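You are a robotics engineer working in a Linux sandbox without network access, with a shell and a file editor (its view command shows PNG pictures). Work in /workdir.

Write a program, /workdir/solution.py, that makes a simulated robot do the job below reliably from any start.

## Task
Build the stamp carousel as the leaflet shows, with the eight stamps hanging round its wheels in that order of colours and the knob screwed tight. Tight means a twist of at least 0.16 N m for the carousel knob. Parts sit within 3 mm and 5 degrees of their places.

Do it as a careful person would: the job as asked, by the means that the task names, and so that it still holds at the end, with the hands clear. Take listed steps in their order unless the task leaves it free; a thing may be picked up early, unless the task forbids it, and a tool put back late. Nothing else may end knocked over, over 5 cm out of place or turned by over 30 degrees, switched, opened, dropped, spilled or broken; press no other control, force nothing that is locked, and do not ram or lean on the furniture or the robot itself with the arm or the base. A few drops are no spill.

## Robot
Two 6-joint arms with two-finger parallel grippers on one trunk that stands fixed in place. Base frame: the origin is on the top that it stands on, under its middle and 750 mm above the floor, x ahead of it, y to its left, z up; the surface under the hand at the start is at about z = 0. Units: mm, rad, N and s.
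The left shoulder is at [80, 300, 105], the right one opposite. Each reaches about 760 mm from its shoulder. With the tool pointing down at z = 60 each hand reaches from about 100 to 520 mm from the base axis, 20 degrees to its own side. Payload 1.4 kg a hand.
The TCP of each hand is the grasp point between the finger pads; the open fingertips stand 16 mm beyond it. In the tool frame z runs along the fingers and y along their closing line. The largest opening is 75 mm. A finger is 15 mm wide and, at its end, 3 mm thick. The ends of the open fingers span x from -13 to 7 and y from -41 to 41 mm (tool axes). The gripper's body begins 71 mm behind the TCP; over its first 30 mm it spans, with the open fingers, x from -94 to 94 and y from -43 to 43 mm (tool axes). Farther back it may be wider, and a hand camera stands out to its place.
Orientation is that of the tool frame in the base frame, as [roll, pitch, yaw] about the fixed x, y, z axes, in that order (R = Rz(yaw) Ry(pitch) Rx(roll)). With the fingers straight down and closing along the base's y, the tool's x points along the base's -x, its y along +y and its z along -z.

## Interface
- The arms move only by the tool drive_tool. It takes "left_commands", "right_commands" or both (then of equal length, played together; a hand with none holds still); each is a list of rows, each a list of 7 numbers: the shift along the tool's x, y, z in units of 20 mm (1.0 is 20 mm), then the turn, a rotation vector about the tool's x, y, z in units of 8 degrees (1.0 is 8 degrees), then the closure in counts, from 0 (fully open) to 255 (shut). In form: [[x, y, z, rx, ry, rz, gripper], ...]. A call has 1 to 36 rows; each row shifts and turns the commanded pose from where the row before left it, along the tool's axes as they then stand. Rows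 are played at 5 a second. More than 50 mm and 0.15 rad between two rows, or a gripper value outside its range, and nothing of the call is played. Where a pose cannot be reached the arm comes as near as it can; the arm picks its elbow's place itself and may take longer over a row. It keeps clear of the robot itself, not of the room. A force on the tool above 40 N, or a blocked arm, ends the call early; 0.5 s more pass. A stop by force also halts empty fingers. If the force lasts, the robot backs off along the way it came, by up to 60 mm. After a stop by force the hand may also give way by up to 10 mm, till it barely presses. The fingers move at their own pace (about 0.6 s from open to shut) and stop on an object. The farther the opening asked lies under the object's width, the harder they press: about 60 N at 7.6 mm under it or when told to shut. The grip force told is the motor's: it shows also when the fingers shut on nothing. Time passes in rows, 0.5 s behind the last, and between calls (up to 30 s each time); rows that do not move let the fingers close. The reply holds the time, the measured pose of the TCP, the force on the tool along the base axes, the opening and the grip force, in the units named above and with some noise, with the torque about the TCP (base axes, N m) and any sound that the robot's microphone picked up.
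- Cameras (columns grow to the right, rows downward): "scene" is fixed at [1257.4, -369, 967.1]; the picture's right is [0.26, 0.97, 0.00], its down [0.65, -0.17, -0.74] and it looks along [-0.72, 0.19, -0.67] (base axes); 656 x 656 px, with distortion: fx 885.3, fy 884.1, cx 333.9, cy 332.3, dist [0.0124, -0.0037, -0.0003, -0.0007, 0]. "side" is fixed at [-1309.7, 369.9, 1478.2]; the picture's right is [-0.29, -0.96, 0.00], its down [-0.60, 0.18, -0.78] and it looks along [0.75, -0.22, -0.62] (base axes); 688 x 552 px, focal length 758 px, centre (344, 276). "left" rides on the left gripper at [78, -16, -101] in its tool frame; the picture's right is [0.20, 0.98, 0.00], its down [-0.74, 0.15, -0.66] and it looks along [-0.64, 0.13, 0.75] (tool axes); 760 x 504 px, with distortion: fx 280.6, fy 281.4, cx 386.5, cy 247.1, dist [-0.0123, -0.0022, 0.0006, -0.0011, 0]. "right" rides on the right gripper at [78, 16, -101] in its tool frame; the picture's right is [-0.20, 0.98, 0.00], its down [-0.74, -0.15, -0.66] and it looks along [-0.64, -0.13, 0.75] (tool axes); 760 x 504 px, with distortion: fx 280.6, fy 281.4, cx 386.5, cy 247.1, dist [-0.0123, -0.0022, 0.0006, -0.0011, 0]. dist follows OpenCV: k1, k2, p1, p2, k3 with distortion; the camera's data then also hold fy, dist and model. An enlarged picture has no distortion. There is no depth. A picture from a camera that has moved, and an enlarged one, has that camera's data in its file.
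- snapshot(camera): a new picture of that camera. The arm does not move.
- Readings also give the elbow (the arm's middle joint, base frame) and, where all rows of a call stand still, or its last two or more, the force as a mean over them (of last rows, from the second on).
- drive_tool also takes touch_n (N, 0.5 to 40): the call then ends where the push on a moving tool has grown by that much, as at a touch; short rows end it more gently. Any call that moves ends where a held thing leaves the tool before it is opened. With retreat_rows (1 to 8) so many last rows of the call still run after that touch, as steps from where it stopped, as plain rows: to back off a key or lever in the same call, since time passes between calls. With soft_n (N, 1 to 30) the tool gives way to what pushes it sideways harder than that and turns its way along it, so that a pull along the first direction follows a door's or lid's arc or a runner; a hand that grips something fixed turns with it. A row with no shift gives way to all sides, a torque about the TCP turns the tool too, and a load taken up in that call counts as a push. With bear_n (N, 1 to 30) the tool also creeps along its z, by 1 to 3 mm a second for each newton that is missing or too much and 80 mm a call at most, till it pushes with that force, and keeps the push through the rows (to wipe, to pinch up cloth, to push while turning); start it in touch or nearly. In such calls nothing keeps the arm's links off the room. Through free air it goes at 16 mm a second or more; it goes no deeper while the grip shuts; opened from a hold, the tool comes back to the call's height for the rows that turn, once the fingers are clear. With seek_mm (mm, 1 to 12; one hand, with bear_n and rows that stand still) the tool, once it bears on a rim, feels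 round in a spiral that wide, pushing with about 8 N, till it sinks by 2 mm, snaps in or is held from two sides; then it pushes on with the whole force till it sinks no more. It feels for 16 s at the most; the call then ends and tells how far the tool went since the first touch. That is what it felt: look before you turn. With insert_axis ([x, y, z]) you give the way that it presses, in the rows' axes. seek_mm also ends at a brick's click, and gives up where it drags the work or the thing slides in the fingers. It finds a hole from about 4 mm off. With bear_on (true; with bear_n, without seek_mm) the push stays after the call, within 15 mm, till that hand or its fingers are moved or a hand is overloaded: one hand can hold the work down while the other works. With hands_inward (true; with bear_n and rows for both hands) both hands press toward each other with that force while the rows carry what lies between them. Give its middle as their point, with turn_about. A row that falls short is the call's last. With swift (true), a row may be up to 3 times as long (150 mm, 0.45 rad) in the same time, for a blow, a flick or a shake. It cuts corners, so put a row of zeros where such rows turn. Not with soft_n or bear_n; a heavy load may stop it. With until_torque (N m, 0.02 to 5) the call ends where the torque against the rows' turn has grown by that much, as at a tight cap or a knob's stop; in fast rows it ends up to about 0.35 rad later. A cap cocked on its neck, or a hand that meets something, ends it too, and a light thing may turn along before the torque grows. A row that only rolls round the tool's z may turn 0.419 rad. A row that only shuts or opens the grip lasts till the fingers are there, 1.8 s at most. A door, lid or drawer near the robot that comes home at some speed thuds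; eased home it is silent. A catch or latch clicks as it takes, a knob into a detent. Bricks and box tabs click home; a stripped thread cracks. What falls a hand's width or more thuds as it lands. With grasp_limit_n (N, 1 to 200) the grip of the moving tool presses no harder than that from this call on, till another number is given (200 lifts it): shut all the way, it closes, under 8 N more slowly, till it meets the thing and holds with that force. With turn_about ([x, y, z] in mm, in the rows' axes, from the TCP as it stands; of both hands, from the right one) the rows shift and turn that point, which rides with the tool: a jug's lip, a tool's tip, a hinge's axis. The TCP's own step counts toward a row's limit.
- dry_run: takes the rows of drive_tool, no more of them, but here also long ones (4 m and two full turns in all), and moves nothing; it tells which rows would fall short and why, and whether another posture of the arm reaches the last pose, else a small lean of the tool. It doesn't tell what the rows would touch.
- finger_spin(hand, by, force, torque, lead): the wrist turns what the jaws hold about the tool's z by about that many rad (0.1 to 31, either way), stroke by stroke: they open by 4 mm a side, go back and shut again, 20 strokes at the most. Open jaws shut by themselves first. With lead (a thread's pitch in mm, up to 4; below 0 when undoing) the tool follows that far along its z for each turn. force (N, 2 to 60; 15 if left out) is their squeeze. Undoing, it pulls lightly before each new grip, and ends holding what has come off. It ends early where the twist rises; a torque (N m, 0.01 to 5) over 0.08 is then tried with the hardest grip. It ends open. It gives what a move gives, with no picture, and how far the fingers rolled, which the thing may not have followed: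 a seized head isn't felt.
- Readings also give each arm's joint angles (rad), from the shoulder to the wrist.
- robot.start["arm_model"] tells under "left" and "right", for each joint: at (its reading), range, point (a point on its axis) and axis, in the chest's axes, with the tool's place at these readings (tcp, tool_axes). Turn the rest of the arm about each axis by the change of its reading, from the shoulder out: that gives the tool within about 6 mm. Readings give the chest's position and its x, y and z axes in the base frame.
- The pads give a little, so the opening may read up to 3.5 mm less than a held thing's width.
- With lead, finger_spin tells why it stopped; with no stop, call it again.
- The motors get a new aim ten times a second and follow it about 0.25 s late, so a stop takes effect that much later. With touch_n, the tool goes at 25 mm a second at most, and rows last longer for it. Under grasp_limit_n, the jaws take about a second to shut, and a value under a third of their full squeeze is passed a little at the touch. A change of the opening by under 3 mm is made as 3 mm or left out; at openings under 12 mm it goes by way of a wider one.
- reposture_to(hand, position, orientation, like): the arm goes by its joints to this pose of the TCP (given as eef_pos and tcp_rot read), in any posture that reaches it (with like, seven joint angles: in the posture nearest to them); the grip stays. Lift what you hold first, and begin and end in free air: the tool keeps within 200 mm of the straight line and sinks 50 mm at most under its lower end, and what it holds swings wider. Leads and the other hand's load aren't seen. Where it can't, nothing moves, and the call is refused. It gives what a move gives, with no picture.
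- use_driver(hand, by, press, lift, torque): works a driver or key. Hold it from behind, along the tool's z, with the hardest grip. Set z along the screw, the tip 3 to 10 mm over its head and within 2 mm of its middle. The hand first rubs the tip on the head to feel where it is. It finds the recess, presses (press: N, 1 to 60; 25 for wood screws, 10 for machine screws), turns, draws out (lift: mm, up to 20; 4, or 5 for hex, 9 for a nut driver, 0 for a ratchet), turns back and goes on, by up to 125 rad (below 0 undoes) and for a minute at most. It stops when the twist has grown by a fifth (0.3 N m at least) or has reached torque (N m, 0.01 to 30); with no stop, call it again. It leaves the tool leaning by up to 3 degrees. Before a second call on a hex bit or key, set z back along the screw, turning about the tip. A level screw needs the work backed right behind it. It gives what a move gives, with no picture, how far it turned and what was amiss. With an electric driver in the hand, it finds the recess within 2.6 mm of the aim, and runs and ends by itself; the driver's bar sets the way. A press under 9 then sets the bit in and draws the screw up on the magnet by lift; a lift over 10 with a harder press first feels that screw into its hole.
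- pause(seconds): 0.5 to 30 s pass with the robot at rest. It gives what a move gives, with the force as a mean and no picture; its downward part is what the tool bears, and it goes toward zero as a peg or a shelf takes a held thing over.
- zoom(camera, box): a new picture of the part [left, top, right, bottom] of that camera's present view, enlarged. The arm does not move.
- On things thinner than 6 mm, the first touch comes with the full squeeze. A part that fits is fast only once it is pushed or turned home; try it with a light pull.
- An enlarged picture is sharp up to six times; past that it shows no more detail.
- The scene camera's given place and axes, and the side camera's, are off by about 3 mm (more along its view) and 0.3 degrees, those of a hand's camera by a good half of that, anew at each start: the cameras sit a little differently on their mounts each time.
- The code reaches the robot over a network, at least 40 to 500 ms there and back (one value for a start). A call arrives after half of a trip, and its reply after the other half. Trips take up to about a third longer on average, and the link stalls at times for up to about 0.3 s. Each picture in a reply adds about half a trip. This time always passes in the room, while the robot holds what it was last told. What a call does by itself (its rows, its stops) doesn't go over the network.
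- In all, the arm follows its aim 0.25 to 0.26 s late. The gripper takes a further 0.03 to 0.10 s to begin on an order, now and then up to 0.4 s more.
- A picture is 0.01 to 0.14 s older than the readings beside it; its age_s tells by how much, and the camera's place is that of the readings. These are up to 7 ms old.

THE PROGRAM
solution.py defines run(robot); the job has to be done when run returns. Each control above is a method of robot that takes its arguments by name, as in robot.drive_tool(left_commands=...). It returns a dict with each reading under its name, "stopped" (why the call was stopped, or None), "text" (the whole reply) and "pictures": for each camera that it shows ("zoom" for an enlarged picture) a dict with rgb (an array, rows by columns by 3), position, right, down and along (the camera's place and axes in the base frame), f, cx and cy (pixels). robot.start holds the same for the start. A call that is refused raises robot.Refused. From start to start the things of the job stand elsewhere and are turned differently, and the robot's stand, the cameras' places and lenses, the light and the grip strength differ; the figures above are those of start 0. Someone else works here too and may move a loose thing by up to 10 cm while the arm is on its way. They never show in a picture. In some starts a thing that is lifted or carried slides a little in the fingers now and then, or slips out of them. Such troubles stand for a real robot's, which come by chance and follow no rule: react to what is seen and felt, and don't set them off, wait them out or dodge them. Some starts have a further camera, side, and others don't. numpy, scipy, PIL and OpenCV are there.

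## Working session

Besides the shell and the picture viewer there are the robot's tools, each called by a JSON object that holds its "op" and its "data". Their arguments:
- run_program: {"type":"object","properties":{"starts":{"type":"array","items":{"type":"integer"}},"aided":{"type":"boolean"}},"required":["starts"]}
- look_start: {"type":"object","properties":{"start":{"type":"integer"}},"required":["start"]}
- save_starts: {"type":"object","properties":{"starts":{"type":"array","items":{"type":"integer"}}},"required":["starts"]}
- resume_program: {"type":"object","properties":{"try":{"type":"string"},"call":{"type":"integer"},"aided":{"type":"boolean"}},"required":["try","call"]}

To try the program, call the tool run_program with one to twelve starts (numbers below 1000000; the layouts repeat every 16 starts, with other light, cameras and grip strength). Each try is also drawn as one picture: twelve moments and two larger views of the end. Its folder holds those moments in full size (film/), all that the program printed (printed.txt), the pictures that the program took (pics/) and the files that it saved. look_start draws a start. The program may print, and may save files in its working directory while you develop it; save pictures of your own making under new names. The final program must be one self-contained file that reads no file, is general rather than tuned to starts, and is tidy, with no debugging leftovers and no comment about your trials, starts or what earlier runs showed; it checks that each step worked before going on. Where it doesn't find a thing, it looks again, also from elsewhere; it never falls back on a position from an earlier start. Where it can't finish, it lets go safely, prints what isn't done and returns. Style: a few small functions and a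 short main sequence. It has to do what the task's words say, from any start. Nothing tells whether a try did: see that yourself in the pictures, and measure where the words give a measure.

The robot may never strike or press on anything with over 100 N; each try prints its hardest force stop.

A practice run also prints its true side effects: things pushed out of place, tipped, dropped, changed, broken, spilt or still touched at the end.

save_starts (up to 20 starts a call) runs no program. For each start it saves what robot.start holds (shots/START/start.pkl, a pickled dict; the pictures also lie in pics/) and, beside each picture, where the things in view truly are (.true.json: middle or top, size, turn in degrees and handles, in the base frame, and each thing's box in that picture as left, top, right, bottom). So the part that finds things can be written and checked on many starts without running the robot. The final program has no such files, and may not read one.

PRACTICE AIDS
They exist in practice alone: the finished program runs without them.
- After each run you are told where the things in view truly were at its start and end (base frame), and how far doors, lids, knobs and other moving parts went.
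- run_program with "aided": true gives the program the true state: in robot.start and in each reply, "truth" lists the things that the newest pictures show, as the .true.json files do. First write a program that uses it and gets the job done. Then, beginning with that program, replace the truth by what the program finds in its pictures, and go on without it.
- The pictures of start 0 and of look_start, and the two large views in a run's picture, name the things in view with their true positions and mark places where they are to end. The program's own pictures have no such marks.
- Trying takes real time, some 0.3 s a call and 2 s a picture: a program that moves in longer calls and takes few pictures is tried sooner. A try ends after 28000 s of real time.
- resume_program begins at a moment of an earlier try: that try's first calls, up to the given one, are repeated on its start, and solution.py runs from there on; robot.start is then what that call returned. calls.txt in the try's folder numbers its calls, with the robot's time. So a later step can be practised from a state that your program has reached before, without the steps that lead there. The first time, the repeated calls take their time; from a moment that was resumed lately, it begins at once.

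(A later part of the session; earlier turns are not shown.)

```bash
cd /workdir; cat src/90_main.py; cat src/99_debug.py; cat dev/sum.sh
```

```text
# ---------------------------------------------------------------- the job

# The leaflet's two tiers: the height at which the tube stands, the wheel, and its stamps counter-clockwise from above.
TIERS = ((18, LARGE_WHEEL, ("red", "blue", "green", "yellow", "black")), (95, SMALL_WHEEL, ("orange", "white", "purple")))


def slots_for(cell, wheel, names):
    """Gives the stamps, in their order, the slots in which they are easiest to hang."""
    slots = [InSlot(cell, wheel, k) for k in range(len(names))]

    def cost(stamp, slot):
        crowded = copy(cell)
        crowded.built = cell.built + [Part(STAMP, other.seat()) for other in slots if other is not slot]
        return (plan_for(crowded, stamp, InSlot(crowded, wheel, slot.slot)) or [1000])[0]

    return min((dict(zip(names, slots[k:] + slots[:k])) for k in range(len(names))),
               key=lambda given: sum(cost(p, given[p.name]) for p in cell.loose if p.name in given))


def fit_part(cell, places, put):
    """Brings one part to the place under its name, and sees that it stays there."""
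    arm = cell.holder() or fetch(cell, places)
    place = places[arm.held.name]
    if arm.grasp.hold != arm.held.shape.holds[0]:
        arm = hand_over(cell, arm, place)
    part = put(cell, arm, place)
    cell.built.append(part)
    arm.glide(backed(arm.goal, 55))
    doubtful = misplaced(cell, arm, [part])
    travel(cell, arm, arm.perch)
    if doubtful and misplaced(cell, arm, [part]):
        raise Trouble(f"{part.name}: not to be seen in its place")
    straighten(cell)
    save_state(cell, f"{len(cell.built):02d}")  # DEBUG


def build(cell):
    """Takes those of the leaflet's steps that are still to be done."""
    for tier, (base, wheel, names) in enumerate(TIERS):
        if len(cell.fitted(TUBE.name)) == tier:
            fit_part(cell, {TUBE.name: OnRod(cell, base)}, thread)
        if not cell.fitted(wheel.name):
            fit_part(cell, {wheel.name: OnRod(cell, base + TUBE.height)}, thread)
        if names[0] not in cell.slots:
            cell.slots |= slots_for(cell, *cell.fitted(wheel.name), names)
        while empty := {name: cell.slots[name] for name in names if not cell.fitted(name)}:
            fit_part(cell, empty, hang)
    if not cell.fitted(KNOB.name):
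        fit_part(cell, {KNOB.name: OnRod(cell, KNOB_CAUGHT, twirl=18 * DEG)}, catch_thread)
    screw_down(cell)


def withdraw(cell):
    """Takes the arms back to their perches."""
    for arm in sorted(cell.arms, key=lambda arm: -abs(arm.aim - arm.perch).max()):
        if not arm.held:
            arm.grip(max(arm.opening, 40))
        travel(cell, arm, arm.perch)


def recover(cell, afresh):
    """After trouble: looks again at everything. A held part is kept, unless it has to be taken afresh."""
    withdraw(cell)
    find_carousel(cell)
    if arm := cell.holder():
        if look_at_load(cell, arm, 5) > 0.45 and not afresh:
            return
        put_down(cell, arm)
    doubtful = misplaced(cell, cell.arms[1], cell.built[1:])
    cell.built = [part for part in cell.built if part not in doubtful]
    survey(cell)
    for part in doubtful:
        if sum(p.name == part.name for p in cell.built + cell.loose) < (2 if part.shape is TUBE else 1):
            cell.built.append(part)


def persist(cell):
    """Builds the carousel, and tries again after trouble till one step has failed too often."""
    failures = Counter()
    while True:
        try:
            if failures:
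                recover(cell, failures[len(cell.built)] % 2 == 0)
            return build(cell)
        except Trouble as trouble:
            print("Trouble:", trouble)
            debug("TROUBLE", trouble, cell.arms[0].robot.calls)  # DEBUG
            save_state(cell, f"trouble{sum(failures.values())}")  # DEBUG
            failures[len(cell.built)] += 1
            if failures[len(cell.built)] > 3:
                raise


def give_up(cell, reason):
    """Lets go of what is held, takes the arms away and tells what is not done."""
    missing = Counter([TUBE.name, TUBE.name, LARGE_WHEEL.name, SMALL_WHEEL.name, *COLOURS, KNOB.name])
    missing -= Counter(part.name for part in cell.built)
    print(f"Not done ({reason}). Not fitted: {', '.join(missing.elements()) or 'nothing'}. The knob may not be tight.")
    with suppress(Trouble):
        if cell.holder():
            put_down(cell, cell.holder())
        withdraw(cell)


def run(robot):
    robot = Counted(robot)  # DEBUG
    cell = Cell(robot)
    try:
        survey(cell, get_bearings(cell))
        save_state(cell, "01")  # DEBUG
        persist(cell)
        for arm in cell.arms: misplaced(cell, arm, cell.built[1:])  # DEBUG
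        print("The carousel is built and its knob is tight.")
    except (Trouble, robot.Refused) as reason:
        give_up(cell, reason)
import pickle, time, os
np.set_printoptions(precision=2, suppress=True, linewidth=170)
_LOG = []


def debug(*a, quiet=False):
    with open("debug.txt", "a") as f:
        print(*[round(float(x), 2) if isinstance(x, (float, np.floating)) else x for x in a], file=f)


def draw(view, parts, name=None, in_front=(), im=None, col=(255, 0, 255)):
    if im is None:
        im = view.rgb[..., ::-1].copy()
        im[~view.mask] = im[~view.mask] * 0.8 + [40, 0, 0]
    for part in parts:
        for u in view.px(view.outline(part, [*parts, *in_front], 5)[0]) if part else ():
            cv2.circle(im, tuple(int(x * 16) for x in u), 12, col, -1, cv2.LINE_AA, 4)
    if name:
        os.makedirs("dbg", exist_ok=True)
        _LOG.append(name)
        cv2.imwrite(f"dbg/{len(_LOG):03d}_{name.replace(' ', '_')}.jpg", im)
    return im


def near_foot(reply):
    """The truth of what is on or near the carousel."""
    ts = reply.get("truth") or []
    foot = [t for t in ts if "foot" in t["name"]]
    return " ".join(f"{t['name'].split()[0]}{[int(v) for v in t['centre']]}t{t.get('tilt')}y{t['yaw']:.0f}" for t in ts if foot and norm(np.subtract(t["centre"], foot[0]["centre"])[:2]) < 110 and "board" not in t["name"])


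class Counted:
    """The robot, with its calls counted and its newest truth kept."""

    def __init__(self, robot, first=0):
        self.robot, self.start, self.calls, self.last = robot, robot.start, first, robot.start
        self.Refused = robot.Refused

    def __getattr__(self, name):
        def call(**kw):
            self.calls += 1
            reply = getattr(self.robot, name)(**kw)
            if reply.get("pictures"):
                self.last = reply
            if name == "drive_tool":
                for line in reply["text"].splitlines():
                    if "sound" in line or "heard" in line or "microphone" in line:
                        debug("SOUND", self.calls, line)
            return reply
        return call


def save_state(cell, tag):
    robot = cell.arms[0].robot
    shapes = {id(globals()[n]): n for n in ("FOOT", "TUBE", "STAMP", "KNOB", "LARGE_WHEEL", "SMALL_WHEEL")}
    enc = lambda p: p and (shapes[id(p.shape)], p.pose, p.name, p.colour)
    arms = [{**{k: v for k, v in vars(a).items() if k not in ("robot", "other", "held", "grasp", "reply", "lens")}, "held": enc(a.held),
             "lens": {k: v for k, v in a.lens.items() if k != "rgb"},
             "grasp": a.grasp and (a.grasp.hold, a.grasp.tilt, a.grasp.turn)} for a in cell.arms]
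    pickle.dump((arms, [enc(p) for p in cell.built], [enc(p) for p in cell.loose], cell.visited, [enc(p) for p in cell.taken], {n: (s.wheel.name, s.slot) for n, s in cell.slots.items()}), open(f"state_{tag}.pkl", "wb"))
    debug("=== state", tag, "call", getattr(robot, "calls", None), "time", cell.arms[0].reply["time"], cell.arms[1].reply["time"], "real", round(time.time() - _T0))


def load_state(robot, path):
    arms, built, loose, visited, *more = pickle.load(open(path, "rb"))
    dec = lambda e: e and Part(globals()[e[0]], e[1], e[2] or globals()[e[0]].name, e[3])
    cell = Cell.__new__(Cell)
    cell.arms, cell.built, cell.loose, cell.visited = [Arm.__new__(Arm) for a in arms], [dec(e) for e in built], [dec(e) for e in loose], visited
    cell.taken, cell.survey_turns = [dec(e) for e in more[0]] if more else [], cycle((0.2, -0.2, 0.1, -0.1, 0))
    cell.refused = []
    cell.slots = {n: InSlot(cell, cell.fitted(w)[0], k) for n, (w, k) in more[1].items()} if more else {}
    for a, d, o in zip(cell.arms, arms, cell.arms[::-1]):
        a.lead = np.zeros(6)
        vars(a).update(d, robot=robot, other=o, held=dec(d["held"]), grasp=d["grasp"] and Grasp(a, *d["grasp"]), reply={"time": 0})
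    return cell


_T0 = time.time()
#!/bin/bash
# sum.sh 036 : one line per start
for d in /workdir/runs/$1_*; do echo -n "$(basename $d) "; grep "^=== state\|^plan\|stopped\|SOUND\|STUCK\|TROUBLE" $d/debug.txt | awk '/^=== state/{c=$5; r=$NF; next} /^plan/{ if ($2=="large"||$2=="small") {printf "%s(%s) ",$2,substr($5,1,1)} else {printf "%s%s(%s) ",$2,(($5=="(59,"||$5=="(45,"||$5=="(16,")?"":"*"),substr($4,1,1)}; next} {printf "[%s] ", substr($0,1,110)} END{print "calls",c,"real",r}'; done
```

```bash
cd /workdir; cat src/10_geometry.py src/20_body.py src/50_arm.py src/55_calibrate.py
```

```text
"""Builds the stamp carousel with two arms, guided by their hand cameras.

Lengths are in mm, angles in rad; a pose is a 4 x 4 matrix in the base frame.
"""
from collections import Counter
from contextlib import contextmanager, suppress
from copy import copy
from dataclasses import dataclass, replace
from functools import cache
from itertools import compress, cycle, groupby, product

import cv2
import numpy as np
from numpy.linalg import inv, norm
from scipy.linalg import block_diag
from scipy.ndimage import gaussian_filter1d, maximum_filter
from scipy.optimize import least_squares, linear_sum_assignment
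from scipy.spatial import ConvexHull
from scipy.spatial.distance import cdist

DEG = np.pi / 180
X, Y, Z = np.eye(3)


class Trouble(Exception):
    """A step did not work; it may be tried again."""


# ---------------------------------------------------------------- geometry

def rot(vector):
    return cv2.Rodrigues(np.asarray(vector, float))[0]


def rotvec(matrix):
    return cv2.Rodrigues(np.ascontiguousarray(matrix))[0].ravel()


def unit(v):
    return v / norm(v, axis=-1, keepdims=True)


def frame(R=np.eye(3), p=(0, 0, 0)):
    T = np.eye(4)
    T[:3, :3], T[:3, 3] = R, p
    return T


def apply(T, points):
    return np.asarray(points) @ T[:3, :3].T + T[:3, 3]


def shifted(T, by):
    return frame(T[:3, :3], T[:3, 3] + by)


def twist(x, centre):
    """The motion that turns by x[3:] about centre and shifts by x[:3]."""
    R = rot(x[3:])
    return frame(R, centre + x[:3] - R @ centre)


def spun(T, angle):
    """The pose turned about its own z."""
    return T @ frame(rot(angle * Z))


def backed(T, way):
    """The pose drawn back along its own z."""
    return shifted(T, -way * T[:3, 2])


def between(A, B, t):
    R = rot(t * rotvec(B[:3, :3] @ A[:3, :3].T)) @ A[:3, :3]
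    return frame(R, A[:3, 3] + t * (B[:3, 3] - A[:3, 3]))


def alike(A, B):
    return norm((A - B)[:3, 3]) < 12 and norm((A - B)[:3, :3]) < 0.1


def bearing(v):
    return np.arctan2(v[1], v[0])


def level(angle):
    return np.array([np.cos(angle), np.sin(angle), 0])


def tool(p, heading, tilt):
    """Tool pose with a level closing line and the fingers tilted from straight down toward heading."""
    return frame(rot(heading * Z) @ rot((np.pi - tilt) * Y), p)
# ---------------------------------------------------------------- the robot's body

SIDES = {"left": 1, "right": -1}
LOW = np.array([-2.58, -1.536, 0.26, -1.536, -1.536, -2.059])
HIGH = np.array([2.58, 2.059, 3.054, 1.536, 1.536, 2.059])
UPPER_ARM, FOREARM, WRIST_LINK = 264, np.array([245, 0, 60]), 74
WRIST_TO_TCP = np.array([44, 0, 166.3])
FLANGE = rot(np.pi / 2 * Y)


def shoulder_axis(side):
    return np.array([60.0, 300 * side, 105])


def forward(side, q):
    """Tool pose and the places of shoulder, elbow, both wrist joints and the wrist motor."""
    yaw = rot(q[0] * Z)
    pitches = [yaw @ rot(a * Y) for a in np.cumsum(q[1:4]) - [0, np.pi / 2, np.pi / 2]]
    shoulder = shoulder_axis(side) + 20 * yaw[:, 0]
    elbow = shoulder + UPPER_ARM * pitches[0][:, 2]
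    wrist = elbow + pitches[1] @ FOREARM
    knuckle = wrist + WRIST_LINK * pitches[2][:, 0]
    R = pitches[2] @ rot(-q[4] * Z) @ rot(q[5] * X) @ FLANGE
    return frame(R, knuckle + R @ WRIST_TO_TCP), [shoulder, elbow, wrist, knuckle, knuckle + 68 * pitches[2][:, 2]]


def inverse(side, T):
    """The joint angles, limits aside, that bring the tool to a pose; the arm is stretched out if it is too short."""
    knuckle = T[:3, 3] - T[:3, :3] @ WRIST_TO_TCP - shoulder_axis(side)
    yaw = bearing(knuckle)
    M = rot(-yaw * Z) @ T[:3, :3] @ FLANGE.T
    pitch = (np.arctan2(-M[2, 0], M[0, 0]) + 2) % (2 * np.pi) - 2
    out = norm(knuckle[:2]) - 20 - WRIST_LINK * np.cos(pitch)
    up = knuckle[2] + WRIST_LINK * np.sin(pitch)
    fore = norm(FOREARM)
    cosine = (out ** 2 + up ** 2 - UPPER_ARM ** 2 - fore ** 2) / (2 * UPPER_ARM * fore)
    cosine = np.clip(cosine, -1, 1)
    bend = np.arccos(cosine)
    shoulder = np.arctan2(out, up) - np.arctan2(fore * np.sin(bend), UPPER_ARM + fore * cosine)
    elbow = bend + np.arctan2(FOREARM[2], FOREARM[0])
    return np.array([yaw, shoulder, elbow, pitch - shoulder - elbow + np.pi / 2,
                     -np.arcsin(np.clip(M[1, 0], -1, 1)), np.arctan2(-M[1, 2], M[1, 1])])


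def finger_balls():
    """One finger as balls [x, y, z, radius] in the tool frame, y counted from its pad."""
    rows = [(14, 3.5, -7), (8, 4, -12), (1, 4.5, -19), (-7, 5.5, -26), (-15, 7, -33),
            (-24, 12, -41), (-36, 17, -60), (-50, 23, -94), (-69, 23, -94)]
    return np.array([[x, t / 2, z, t / 2] for z, t, far in rows
                     for x in np.linspace(7 - t / 2, far + t / 2, int((7 - far - t) / max(5, t)) + 2)])


FINGER = finger_balls()
PALM = np.array([[x, y, -79, 15] for x in (-8, -26, -44, -62, -79) for y in (-28, -10, 10, 28)]
                + [[-44, 0, z, 32] for z in (-110, -140, -170)] + [[-82, 0, -104, 22]])


def hand_balls(side, gap):
    finger = FINGER + [0, gap / 2, 0, 0]
    camera = [[x, -side * (x + 44) / 8, -112, 8] for x in range(-5, 70, 12)] + [[85, -17.5 * side, -109, 18]]
    return np.vstack([finger, finger * [1, -1, 1, 1], PALM, camera])


def link_balls(joints):
    shoulder, elbow, wrist, knuckle, motor = joints
    t = np.linspace(0, 1, 7)[:, None]
    centres = np.vstack([shoulder + t[4:] * (elbow - shoulder), elbow + t[1:] * (wrist - elbow), knuckle, motor])
    return np.c_[centres, [40, 40, 50, 50, 45, 42, 40, 38, 40, 40, 48]]


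def placed(T, balls):
    return np.c_[apply(T, balls[:, :3]), balls[:, 3]]


def cylinder(T, radius, bottom, top):
    """A cylinder along the z of pose T, as [centre, axis, radius, half length]."""
    return [*apply(T, [0, 0, (bottom + top) / 2]), *T[:3, 2], radius, (top - bottom) / 2]


STANDS = np.array([cylinder(frame(), 47, 0, 55), cylinder(frame(), 38, 55, 115),
                   cylinder(frame(p=(-10, 0, 0)), 32, 115, 900)]
                  + [cylinder(frame(p=(60, y, 0)), *size) for y in (300, -300) for size in ((40, 0, 50), (52, 50, 140))])


def gaps_to(balls, cylinders):
    """Distance from each ball to each cylinder, negative where they overlap."""
    offset = balls[:, None, :3] - cylinders[:, :3]
    along = (offset * cylinders[:, 3:6]).sum(2)
    radial = np.sqrt(np.maximum((offset ** 2).sum(2) - along ** 2, 0)) - cylinders[:, 6]
    axial = abs(along) - cylinders[:, 7]
    inside = np.minimum(np.maximum(radial, axial), 0)
    return np.hypot(np.maximum(radial, 0), np.maximum(axial, 0)) + inside - balls[:, 3:]


def gap_between(balls, others):
    return (cdist(balls[:, :3], others[:, :3]) - balls[:, 3:] - others[:, 3]).min()
# ---------------------------------------------------------------- moving an arm

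OPEN = 75
HOME = np.array([-35, -25, 95, 82, 0, 0]) * DEG
AWAY = np.array([45, -38, 102, 82, 0, 0]) * DEG
FRICTION = np.array([0.2, 0.55, 0.35, 0.3, 0.3, 0.3]) * DEG     # by at least this much a moving joint trails its command


def mirrored(q, side):
    return q * [side, 1, 1, 1, side, side]


class Arm:
    """One arm. Its poses are true ones: the readings corrected by joint offsets and a shift."""

    def __init__(self, robot, name):
        self.robot, self.name, self.side = robot, name, SIDES[name]
        self.offsets, self.shift = np.zeros(6), np.zeros(3)
        self.read(robot.drive_tool(**{name + "_commands": [[0] * 7]}))
        self.size = np.array(robot.start["pictures"][name]["rgb"].shape[1::-1], float)
        self.lens = robot.zoom(camera=name, box=[0, 0, *self.size.tolist()])["pictures"]["zoom"]
        self.told_mount = self.mount = inv(forward(self.side, self.q)[0]) @ camera_pose(self.lens)
        self.aim, self.lead, self.goal, self.opening = self.q, np.zeros(6), self.pose(), OPEN
        self.perch = mirrored(HOME, self.side)      # where it waits and watches
        self.away = mirrored(AWAY, self.side)       # where it is least in the other arm's way
        self.held = self.grasp = None               # the part in the fingers, with its pose in the tool frame

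    def read(self, reply):
        roll, pitch, yaw = reply[self.name + "_tcp_rot"]
        self.q = inverse(self.side, frame(rot(yaw * Z) @ rot(pitch * Y) @ rot(roll * X), reply[self.name + "_eef_pos"]))
        self.gap, self.reply = reply[self.name + "_finger_gap"], reply

    def model(self, q):
        """The true tool pose and joint places. The joints make the shift, except where the arm is nearly stretched."""
        told = forward(self.side, q)[0]
        turns = 100 * (inverse(self.side, shifted(told, self.shift / 100)) - inverse(self.side, told))
        share = 1 / (1 + norm(turns * [1, 3, 3, 3, 0, 0]) ** 4)
        T, joints = forward(self.side, q + self.offsets + share * turns)
        return shifted(T, (1 - share) * self.shift), joints + (1 - share) * self.shift

    def pose(self, q=None):
        return self.model(self.q if q is None else q)[0]

    def allows(self, q, margin):
        """Whether the joints are within their limits, and the wrist is not over the arm's base."""
        return ((q > LOW + margin).all() and (q < HIGH - margin).all()
                and (forward(self.side, q)[1][3] - shoulder_axis(self.side)) @ level(q[0]) > 50 + 300 * margin)

    def joints(self, pose, margin=0.0):
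        """The joint readings for a pose, or None where it is out of reach."""
        target = shifted(pose, -self.shift)
        for _ in range(4):
            q = inverse(self.side, target) - self.offsets
            if not self.allows(q, margin - 0.1) or norm((reached := self.pose(q)) - pose) < 0.1:
                break
            target = target @ inv(reached) @ pose
        return q if self.allows(q, margin) else None

    def balls(self, q, gap):
        """The hand's balls, fingers first, then the links'."""
        T, joints = self.model(q)
        return np.vstack([placed(T, hand_balls(self.side, gap)), link_balls(joints)])

    def load(self):
        """The held part in the base frame, as a list."""
        return [self.held.moved(self.pose())] if self.held else []

    def rows(self, path):
        """The commands that lead through the postures, from the first one on."""
        poses = [forward(self.side, q)[0] for q in path]
        steps = [inv(a) @ b for a, b in zip(poses, poses[1:])]
        closure = 255 * (1 - self.opening / OPEN)
        return [np.r_[step[:3, 3] / 20, rotvec(step[:3, :3]) / (8 * DEG), closure].tolist() for step in steps]

    def can_pass(self, stops):
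        """Whether the robot's own check lets the arm go through these postures."""
        legs = [np.linspace(a, b, 36 // len(stops), endpoint=False) for a, b in zip([self.aim, *stops], stops)]
        rows = self.rows([*np.vstack(legs), stops[-1]])
        return "fall short" not in self.robot.dry_run(**{self.name + "_commands": rows})["text"]

    def play(self, path, **options):
        """Sends the joints along the path, each command leading by the joint's friction; a stop on the way is trouble."""
        commands = [self.aim + self.lead]
        for before, q in zip([self.aim, *path], path):
            self.lead = np.clip(self.lead + 3 * (q - before), -FRICTION, FRICTION)
            commands.append(q + self.lead)
        rows = self.rows(commands)
        for i in range(0, len(rows), 36):
            self.read(self.robot.drive_tool(**{self.name + "_commands": rows[i:i + 36]}, **options))
            self.aim = path[min(i + 36, len(path)) - 1]
            if self.held and self.gap < 5:
                self.held, self.reply["stopped"] = None, "the part slipped out of its fingers"
            stopped = self.reply["stopped"] or abs(self.aim - self.q).max() > 0.15
            if stopped or "out of reach" in self.reply["text"]:
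                debug("stopped", self.name, (self.aim - self.q) / DEG, [l for l in self.reply["text"].splitlines() if not l.startswith(("left_", "right_", "chest"))])  # DEBUG
                self.aim, self.lead = self.q, np.zeros(6)
                if stopped or i + 36 < len(rows):
                    self.goal = self.pose()
                    raise Trouble(f"the {self.name} arm was stopped: {self.reply['stopped'] or 'it fell short'}")

    def swing(self, *stops):
        """Moves by the joints through the given postures."""
        path = []
        for a, b in zip([self.aim, *stops], stops):
            poses = [self.pose(q) for q in np.linspace(a, b, 9)]
            steps = [inv(s) @ t for s, t in zip(poses, poses[1:])]
            rows = 8 * max(max(norm(s[:3, 3]) / 28, norm(rotvec(s[:3, :3])) / 0.1) for s in steps)
            path += list(np.linspace(a, b, int(rows) + 2)[1:])
        self.goal = self.pose(stops[-1])
        self.play([*path[:-1], np.mean(path[-2:], axis=0), path[-1]])

    def miss(self):
        """The way from where the hand, or what it holds, is to where it should be."""
        point = self.held.middle() if self.held else np.zeros(3)
        return apply(self.goal, point) - apply(self.pose(), point)

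    def glide(self, goal, gain=0, step=10, **options):
        """Moves straight to the goal, making up for that share of the way by which the arm missed the last one."""
        start = self.pose(self.aim)
        end = shifted(goal, (start[:3, 3] - self.goal[:3, 3] + np.multiply(gain, self.miss())).clip(-14, 14))
        n = int(max(norm(end[:3, 3] - start[:3, 3]) / step, norm(rotvec((inv(start) @ end)[:3, :3])) / 0.1)) + 1
        path = [self.joints(between(start, end, t), -0.04) for t in np.arange(1, n + 1) / n]
        if any(q is None for q in path):
            raise Trouble("a straight move is out of reach")
        self.goal = goal
        self.play(path, **options)

    def creep(self, goal, step=4, tolerance=0.8, gain=0.8):
        """Goes to the goal in short steps, each corrected by the readings."""
        start = self.goal
        n = max(1, round(norm(goal[:3, 3] - start[:3, 3]) / step))
        for i in range(1, n + 6):
            self.glide(between(start, goal, min(1, i / n)), gain)
            if i >= n and norm(np.multiply(gain, self.miss())) < tolerance * np.max(gain):
                break
        debug("  crept", n, i, self.miss())  # DEBUG

    @contextmanager
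    def way_out(self, *poses, opening=None):
        """Should there be trouble in a tight place, the hand leaves it through these poses."""
        try:
            yield
        except Trouble:
            self.grip(opening or self.opening)
            for pose in poses:
                self.glide(pose, step=6)
            raise

    def grip(self, opening, force=None):
        self.opening = opening
        self.play([self.aim] * 3, **({"grasp_limit_n": force} if force else {}))

    def zoom(self, box):
        picture = self.robot.zoom(camera=self.name, box=[float(v) for v in box])["pictures"]["zoom"]
        self.q = inverse(self.side, camera_pose(picture) @ inv(self.told_mount))
        return picture

    def view(self, picture, depth=np.inf):
        """The view of a picture just taken."""
        balls = [arm.balls(arm.q, arm.gap) for arm in (self, self.other)]
        return View(picture, self.pose() @ self.mount, *balls, depth)

    def look(self, points, depth=np.inf):
        """A view enlarged to hold the points; the other arm is masked as far as that depth behind their middle."""
        local = apply(inv(self.pose() @ self.mount), points)
        u = self.lens["f"] * local[:, :2] / np.maximum(local[:, 2:], 10) + [self.lens["cx"], self.lens["cy"]]
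        u = u.clip(0, self.size * [1, 0.7])
        span = self.size * np.clip((np.ptp(u, axis=0) / self.size).max(), 1 / 5, 1)
        low = ((u.min(0) + u.max(0) - span) / 2).clip(0, self.size - span)
        return self.view(self.zoom([*low, *(low + span)]), local[:, 2].mean() + depth)

    def panorama(self):
        """The half of the picture that the hand leaves free, enlarged twice."""
        width, height = self.size / 2
        first, second = (self.zoom([x, 0, x + width, height]) for x in (0, width))
        return self.view({**first, "rgb": np.hstack([first["rgb"], second["rgb"]])})
# ---------------------------------------------------------------- calibration

# Expected size and spread of an arm's errors: joint offsets, shift of its base, shift and turn of its camera.
ERROR_MEAN = np.r_[np.array([0, 0.3, -0.2, 0, 0, 0]) * DEG, np.zeros(9)]
ERROR_SIGMA = np.r_[np.array([0.4, 0.5, 0.4, 4, 2, 2.5]) * DEG, [30] * 3, 1.2, 1.2, 1.5, [0.2 * DEG] * 3]


def sighting(arm, view, foot):
    return arm, arm.q, apply(inv(view.pose), [foot.at(0), foot.at(ROD_TOP)])


def calibrate(arms, sightings):
    """Sets the arms' errors so that all sightings of the rod show one upright rod on the table; returns its place."""
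    def misfits(x):
        gauge = []
        for arm, error in zip(arms, x[2:].reshape(2, -1) * ERROR_SIGMA + ERROR_MEAN):
            arm.offsets, arm.shift, arm.mount = error[:6], error[6:9], arm.told_mount @ twist(error[9:], np.zeros(3))
            usual = tool([300, 300 * arm.side, 130], 0, 0)
            gauge += [*(arm.pose(inverse(arm.side, usual)) - usual)[:3, 3] / 4]
        rods = [apply(arm.pose(q) @ arm.mount, ends) - [[*x[:2], 0], [*x[:2], ROD_TOP]] for arm, q, ends in sightings]
        return np.r_[np.ravel(rods) / 1.5, x[2:], gauge]

    x = least_squares(misfits, np.r_[300, np.zeros(31)]).x
    worst = abs(misfits(x)[:6 * len(sightings)]).reshape(-1, 6).max(1)
    debug("calibrated", x[:2], worst, *(arm.offsets / DEG for arm in arms))  # DEBUG
    if worst.max() > 5 and len(sightings) > 2:
        del sightings[worst.argmax()]
        return calibrate(arms, sightings)
    return np.array([*x[:2], 0])
```

```bash
cd /workdir; cat src/60_plan.py
```

```text
# ---------------------------------------------------------------- planning

BOARD = 8           # height of the boards that the parts stand on
STAND_OFF = 80      # how far behind a grasp the hand begins its approach
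SPARE = 8           # room between each open finger and the part


class Cell:
    """What stands where: the arms, the parts on the carousel (its foot first) and the loose ones."""

    def __init__(self, robot):
        self.arms = [Arm(robot, name) for name in SIDES]
        self.arms[0].other, self.arms[1].other = self.arms[::-1]
        self.built, self.loose = [], []
        self.taken = []         # the parts as they stood when they were picked up
        self.refused = []       # the tool poses of grasps that did not suit
        self.visited = [[60, 340], [60, -340], [-30, 0]]
        self.survey_turns = cycle((0, 0.2, -0.2, 0.1, -0.1))
        self.slots = {}         # for each stamp's colour, where it is to hang

    def fitted(self, name):
        return [part for part in self.built if part.name == name]

    def holder(self):
        return next((arm for arm in self.arms if arm.held), None)

    def note_places(self):
        """Widens the work area to all parts; outside it stand the leaflet and other unknown things."""
        self.visited += [part.middle()[:2] + min(part.shape.radius, 40) * level(a)[:2]
                         for part in self.built + self.loose for a in np.arange(8) * np.pi / 4]


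class Space:
    """The free space of one arm, with the other arm in a given posture."""

    def __init__(self, cell, arm, without=(), other_at=None):
        self.arm = arm
        self.parts = [p for p in cell.built + cell.loose if p not in without]
        self.blocks = np.vstack([STANDS, *(p.cylinders() for p in self.parts)])
        self.other = arm.other.balls(*(other_at or (arm.other.q, arm.other.gap)))
        self.sides = ConvexHull(cell.visited).equations

    def room(self, q, gap, held=None, floor=BOARD):
        """The least distance from the arm and what it holds to anything else."""
        balls = self.arm.balls(q, gap)
        if held is not None:
            balls = np.vstack([balls, held.moved(self.arm.pose(q)).balls()])
        low = balls[:, 2] - balls[:, 3]
        outside = (balls[:, :2] @ self.sides[:, :2].T + self.sides[:, 2]).max(1) + balls[:, 3]
        from_shoulder = norm(balls[:, :2] - shoulder_axis(self.arm.side)[:2], axis=1) + balls[:, 3]
        known = np.maximum(35 + 0.4 * low - outside, np.minimum(low - 130, 260 + 0.4 * low - from_shoulder)).min()
        known = max(known, 12 * np.exp(min(known - 12, 0) / 45))
        fingers = 2 * len(FINGER)
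        rooms = [known, gaps_to(balls, self.blocks).min(), 3 * (low[:fingers].min() - floor) + 3, low[fingers:].min() - 16,
                 gap_between(balls, self.other)]
        self.why = np.argmin(rooms)  # DEBUG
        return min(rooms)

    def cost(self, stops, floor=BOARD):
        """How awkward it is to pass through the stops (pose, gap, held); infinite where it can't be done."""
        postures = []
        for pose, _, _ in stops:
            postures.append(self.arm.joints(pose, 0.02))
            if postures[-1] is None:
                return np.inf
        postures = np.array(postures)
        room = np.inf
        for q, (_, gap, held) in zip(postures, stops):
            room = min(room, self.room(q, gap, held, floor))
            if room < 2:
                return np.inf
        slack = min((postures - LOW).min(), (HIGH - postures).min(), (postures[:, 2].min() - 0.2) / 4)
        self.least = room, slack  # DEBUG
        return 100 / min(room, 30) + 0.4 / min(slack, 0.3) + (postures[:, 4:] ** 2).sum(1).max()

    def route(self, goal, gap, held=None):
        """Postures that lead to the goal with the most room, backing off and drawing the arm in as far as it helps."""
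        arm, start = self.arm, self.arm.aim

        @cache
        def leg(a, b):
            path = np.linspace(a, b, int(abs(np.subtract(b, a)).max() / 0.05) + 2)
            near_end = np.minimum(abs(path - start).max(1), abs(path - goal).max(1))
            return min(self.room(q, gap, held) + max(0, 20 - 80 * d) for q, d in zip(path, near_end)), len(path)

        def rating(stops):
            rooms, lengths = zip(*(leg(tuple(a), tuple(b)) for a, b in zip(stops, stops[1:])))
            return min(*rooms, 35) - 0.04 * sum(lengths), min(rooms)

        def way_out(q):
            vias = [arm.joints(backed(shifted(arm.pose(q), up * Z), back), 0.02) for up, back in product((0, 50, 110), (0, 50, 100))]
            vias += [q - [*turns, 0, 0, 0] for turns in product((-0.15, 0, 0.15), (0, 0.17), (0, 0.25))]
            vias = [q] + [via for via in vias if via is not None and arm.allows(via, 0)]
            return max(([q, via, np.r_[q[0], AWAY[1:]]] for via in vias), key=rating)[1:]

        stops = [start, goal]
        if rating(stops)[1] < 35:
            vias = way_out(start) + way_out(goal)[::-1]
            stops = max(([start, *compress(vias, used), goal] for used in product((0, 1), repeat=4)), key=rating)
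        debug("route", self.arm.name, len(stops) - 1, rating(stops)[1])  # DEBUG
        if rating(stops)[1] < 5:
            raise Trouble("no free way for the arm")
        return stops[1:]


@dataclass
class Grasp:
    """How a hand takes a part: at which of its holds, tilted from its axis and turned about it."""
    arm: Arm
    hold: tuple
    tilt: float
    turn: float = 0
    cost: float = 0

    def pose(self, part):
        height, _, on_pads = self.hold
        return spun(part.pose, self.turn) @ tool(height * Z, 0, self.tilt) @ frame(p=np.negative(on_pads))

    def held(self, part):
        return part.moved(inv(self.pose(part)))

    def width(self):
        return self.hold[1]

    def opening(self):
        return self.hold[1] + (SPARE if self.hold[2] is PAD_CORNER else 2 * SPARE)

    def stops(self, part):
        return [(backed(self.pose(part), way), self.opening(), None) for way in (0, 25, 50, STAND_OFF)]

    def fits(self, part):
        """Whether the shut fingers keep off the part's wider pieces."""
        wider = [c for c in self.held(part).cylinders() if c[6] > self.width() / 2 + 1]
        return not wider or gaps_to(hand_balls(self.arm.side, self.width()), np.array(wider)).min() > 0.5


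def lift_poses(pose, part):
    """The way up with a part; at first straight up if it stands, since it may stand on a peg."""
    ways = ((15, 0), (35, 0), (75, 40)) if part.upright() else ((8, 5), (10, 35), (10, 70))
    return [backed(shifted(pose, up * Z), back) for up, back in ways]


def pick_cost(space, grasp, part):
    """How awkward it is to take the part from the table so; a part hidden from the hand's camera costs more."""
    pose = grasp.pose(part)
    if pose[2, 2] > -0.4:
        return np.inf
    lifts = zip(lift_poses(pose, part)[1:], [grasp.width()] * 2, [grasp.held(part) if part.upright() else None, grasp.held(part)])
    cost = space.cost([*grasp.stops(part), *lifts], part.floor())
    if np.isfinite(cost):
        eye = (backed(pose, 35) @ grasp.arm.mount)[:3, 3]
        cost += 8 * np.any([other.hides(part.spine(), eye) for other in space.parts], axis=0).mean()
    return cost


def table_grasps(cell, part, hold, tilts):
    """The grasps with a level closing line by which an arm can lift the part, cheapest first."""
    turns = np.arange(0, 360, 10) * DEG
    if part.lying():
        turns = bearing(part.pose[2]) + np.array([0, 12, -12, 180, 192, 168]) * DEG
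    found = []
    for arm in cell.arms:
        space = Space(cell, arm, [part], (arm.other.away, OPEN))
        for tilt in tilts:
            for turn in turns if Grasp(arm, hold, tilt).fits(part) else ():
                grasp = Grasp(arm, hold, tilt, turn)
                if not any(alike(grasp.pose(part), pose) for pose in cell.refused):
                    found.append(replace(grasp, cost=pick_cost(space, grasp, part)))
    return sorted((g for g in found if np.isfinite(g.cost)), key=lambda g: g.cost)


def cheapest(options):
    """The (cost, ...) with the least cost, or None if none can be done."""
    return min((o for o in options if np.isfinite(o[0])), key=lambda o: o[0], default=None)


class OnRod:
    """The place of a part that goes over the rod and comes to rest at a height; the hand must be free to twirl it so far."""
    tilts = np.arange(15, 61, 5) * DEG

    def __init__(self, cell, height, twirl=0.0):
        self.cell, self.height, self.twirl = cell, height, twirl

    def at(self, height):
        return backed(self.cell.built[0].pose, -height)

    def seat(self):
        return self.at(self.height)

    def plan(self, grasp, held):
        """(cost, turn about the rod) for a part held so."""
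        space = Space(self.cell, grasp.arm, self.cell.built[:1], (grasp.arm.other.perch, OPEN))

        def cost(turn):
            high = spun(self.at(ROD_TOP + 25), turn) @ inv(held.pose)
            lows = [spun(self.at(max(ROD_TOP - 10, self.height)), turn + more) @ inv(held.pose) for more in {-self.twirl, self.twirl}]
            stops = [(backed(low, way), grasp.opening(), None) for low in lows for way in (0, 50)]
            return space.cost([(high, grasp.width(), held), *stops]) + 4 * grasp.tilt

        return cheapest((cost(turn), turn) for turn in np.arange(0, 360, 10) * DEG)


class InSlot:
    """The place of a stamp in one of a wheel's slots."""
    tilts = np.arange(0, 51, 10) * DEG

    def __init__(self, cell, wheel, slot):
        self.cell, self.wheel, self.slot = cell, wheel, slot

    def at(self, out, up):
        mouth = spun(self.wheel.pose, 2 * np.pi * self.slot / self.wheel.shape.slots)
        return mouth @ frame(p=(self.wheel.shape.radius - 18 + out, 0, DISC - 46.4 + up))

    def seat(self):
        return self.at(0, 0)

    def plan(self, grasp, held):
        """(cost, turn about the stamp's axis) for a stamp held so."""
        space = Space(self.cell, grasp.arm, (), (grasp.arm.other.perch, OPEN))

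        def cost(turn):
            poses = [spun(self.at(*way), turn) @ inv(held.pose) for way in ((0, 8), (15, 8), (30, 8), (50, 15))]
            return space.cost([(poses[0], grasp.width() + 10, None), *((pose, grasp.width(), None) for pose in poses[1:3]),
                               (poses[3], grasp.width(), held), *((backed(poses[0], way), grasp.width() + 10, None) for way in (30, 60))])

        return cheapest((cost(turn), turn) for turn in np.arange(0, 360, 10) * DEG)


def direct_plan(cell, part, place):
    """(cost, grasp) by which one arm takes the part from the table to its place."""
    if not part.upright():
        return None
    best = {}
    for grasp in table_grasps(cell, part, part.shape.holds[0], place.tilts):
        best.setdefault((grasp.arm.name, grasp.tilt), grasp)
    plans = [(grasp, place.plan(grasp, grasp.held(part))) for grasp in best.values()]
    return cheapest((grasp.cost + plan[0], grasp) for grasp, plan in plans if plan)


def meetings(cell, giving, part):
    """Poses of the part in which the giving arm can hold it out, with their costs."""
    space = Space(cell, giving.arm, [part], (giving.arm.other.perch, OPEN))
    found = []
    for x, y, z, slope, aside in product((200, 280), (-50, 50), (170, 250), (15, 55, 90), (-35, 0, 35)):
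        R = rot((aside - 90 * giving.arm.side) * DEG * Z) @ rot(slope * DEG * Y)
        for turn in np.arange(0, 360, 30) * DEG:
            shown = Part(part.shape, spun(frame(R, (x, y, z)), turn))
            pose = giving.pose(shown)
            cost = space.cost([(pose, giving.opening(), giving.held(part)), (backed(pose, 60), giving.opening(), None)])
            found.append((cost + z / 100, shown))
    return sorted((o for o in found if np.isfinite(o[0])), key=lambda o: o[0])


def handover_plan(cell, giving, part, place):
    """(cost, where the part is shown, grasp) by which the other arm takes it over and brings it to its place."""
    taker, options = giving.arm.other, []
    grasps = [Grasp(taker, part.shape.holds[0], tilt) for tilt in place.tilts]
    uses = sorted((plan[0], g.tilt) for g in grasps if (plan := place.plan(g, g.held(part))))[:3]
    for cost, shown in meetings(cell, giving, part)[:40] if uses else ():
        space = Space(cell, taker, [part], (giving.arm.joints(giving.pose(shown)), giving.width() + 4))
        for (use, tilt), turn in product(uses, np.arange(0, 360, 30) * DEG):
            taking = Grasp(taker, part.shape.holds[0], tilt, turn)
            options.append((cost + use + space.cost(taking.stops(shown)), shown, taking))
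    return cheapest(options)


def indirect_plan(cell, part, place):
    """(cost, grasp) by which one arm takes a part to hand it over."""
    grasps = [grasp for hold in part.shape.holds[1:] for grasp in table_grasps(cell, part, hold, np.arange(-180, 180, 5) * DEG)]
    tried = {}
    for giving in sorted(grasps, key=lambda g: g.cost):
        if tried.setdefault((giving.arm.name, giving.hold, giving.tilt > 0), giving) is giving:
            if plan := handover_plan(cell, giving, part, place):
                return giving.cost + plan[0], giving


def plan_for(cell, part, place):
    """(cost, grasp) for taking the part to its place, or None."""
    return direct_plan(cell, part, place) or indirect_plan(cell, part, place)


def vantage(arm, point, heading, back):
    """A posture that aims the tool down at the point from about that far back, or None."""
    for more, height, nearer in product(range(0, 30, 3), (260, 300), (0, 30, 60)):
        tilt = np.arctan2(back - nearer, height) + more * DEG
        q = arm.joints(tool(point - (back - nearer) * level(heading) + height * Z, heading, tilt), 0.05)
        if q is not None:
            return q


def perch_for(arm, foot):
    """A drawn-in posture from which the arm's camera watches the carousel."""
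    way = foot.at(0) - shoulder_axis(arm.side)
    postures = [np.array([bearing(way), -42 * DEG, 102 * DEG, pitch, 0, 0]) for pitch in np.arange(50, 86, 2) * DEG]
    return max(postures, key=lambda q: unit(foot.at(0) - arm.pose(q)[:3, 3]) @ arm.pose(q)[:3, 2])
```

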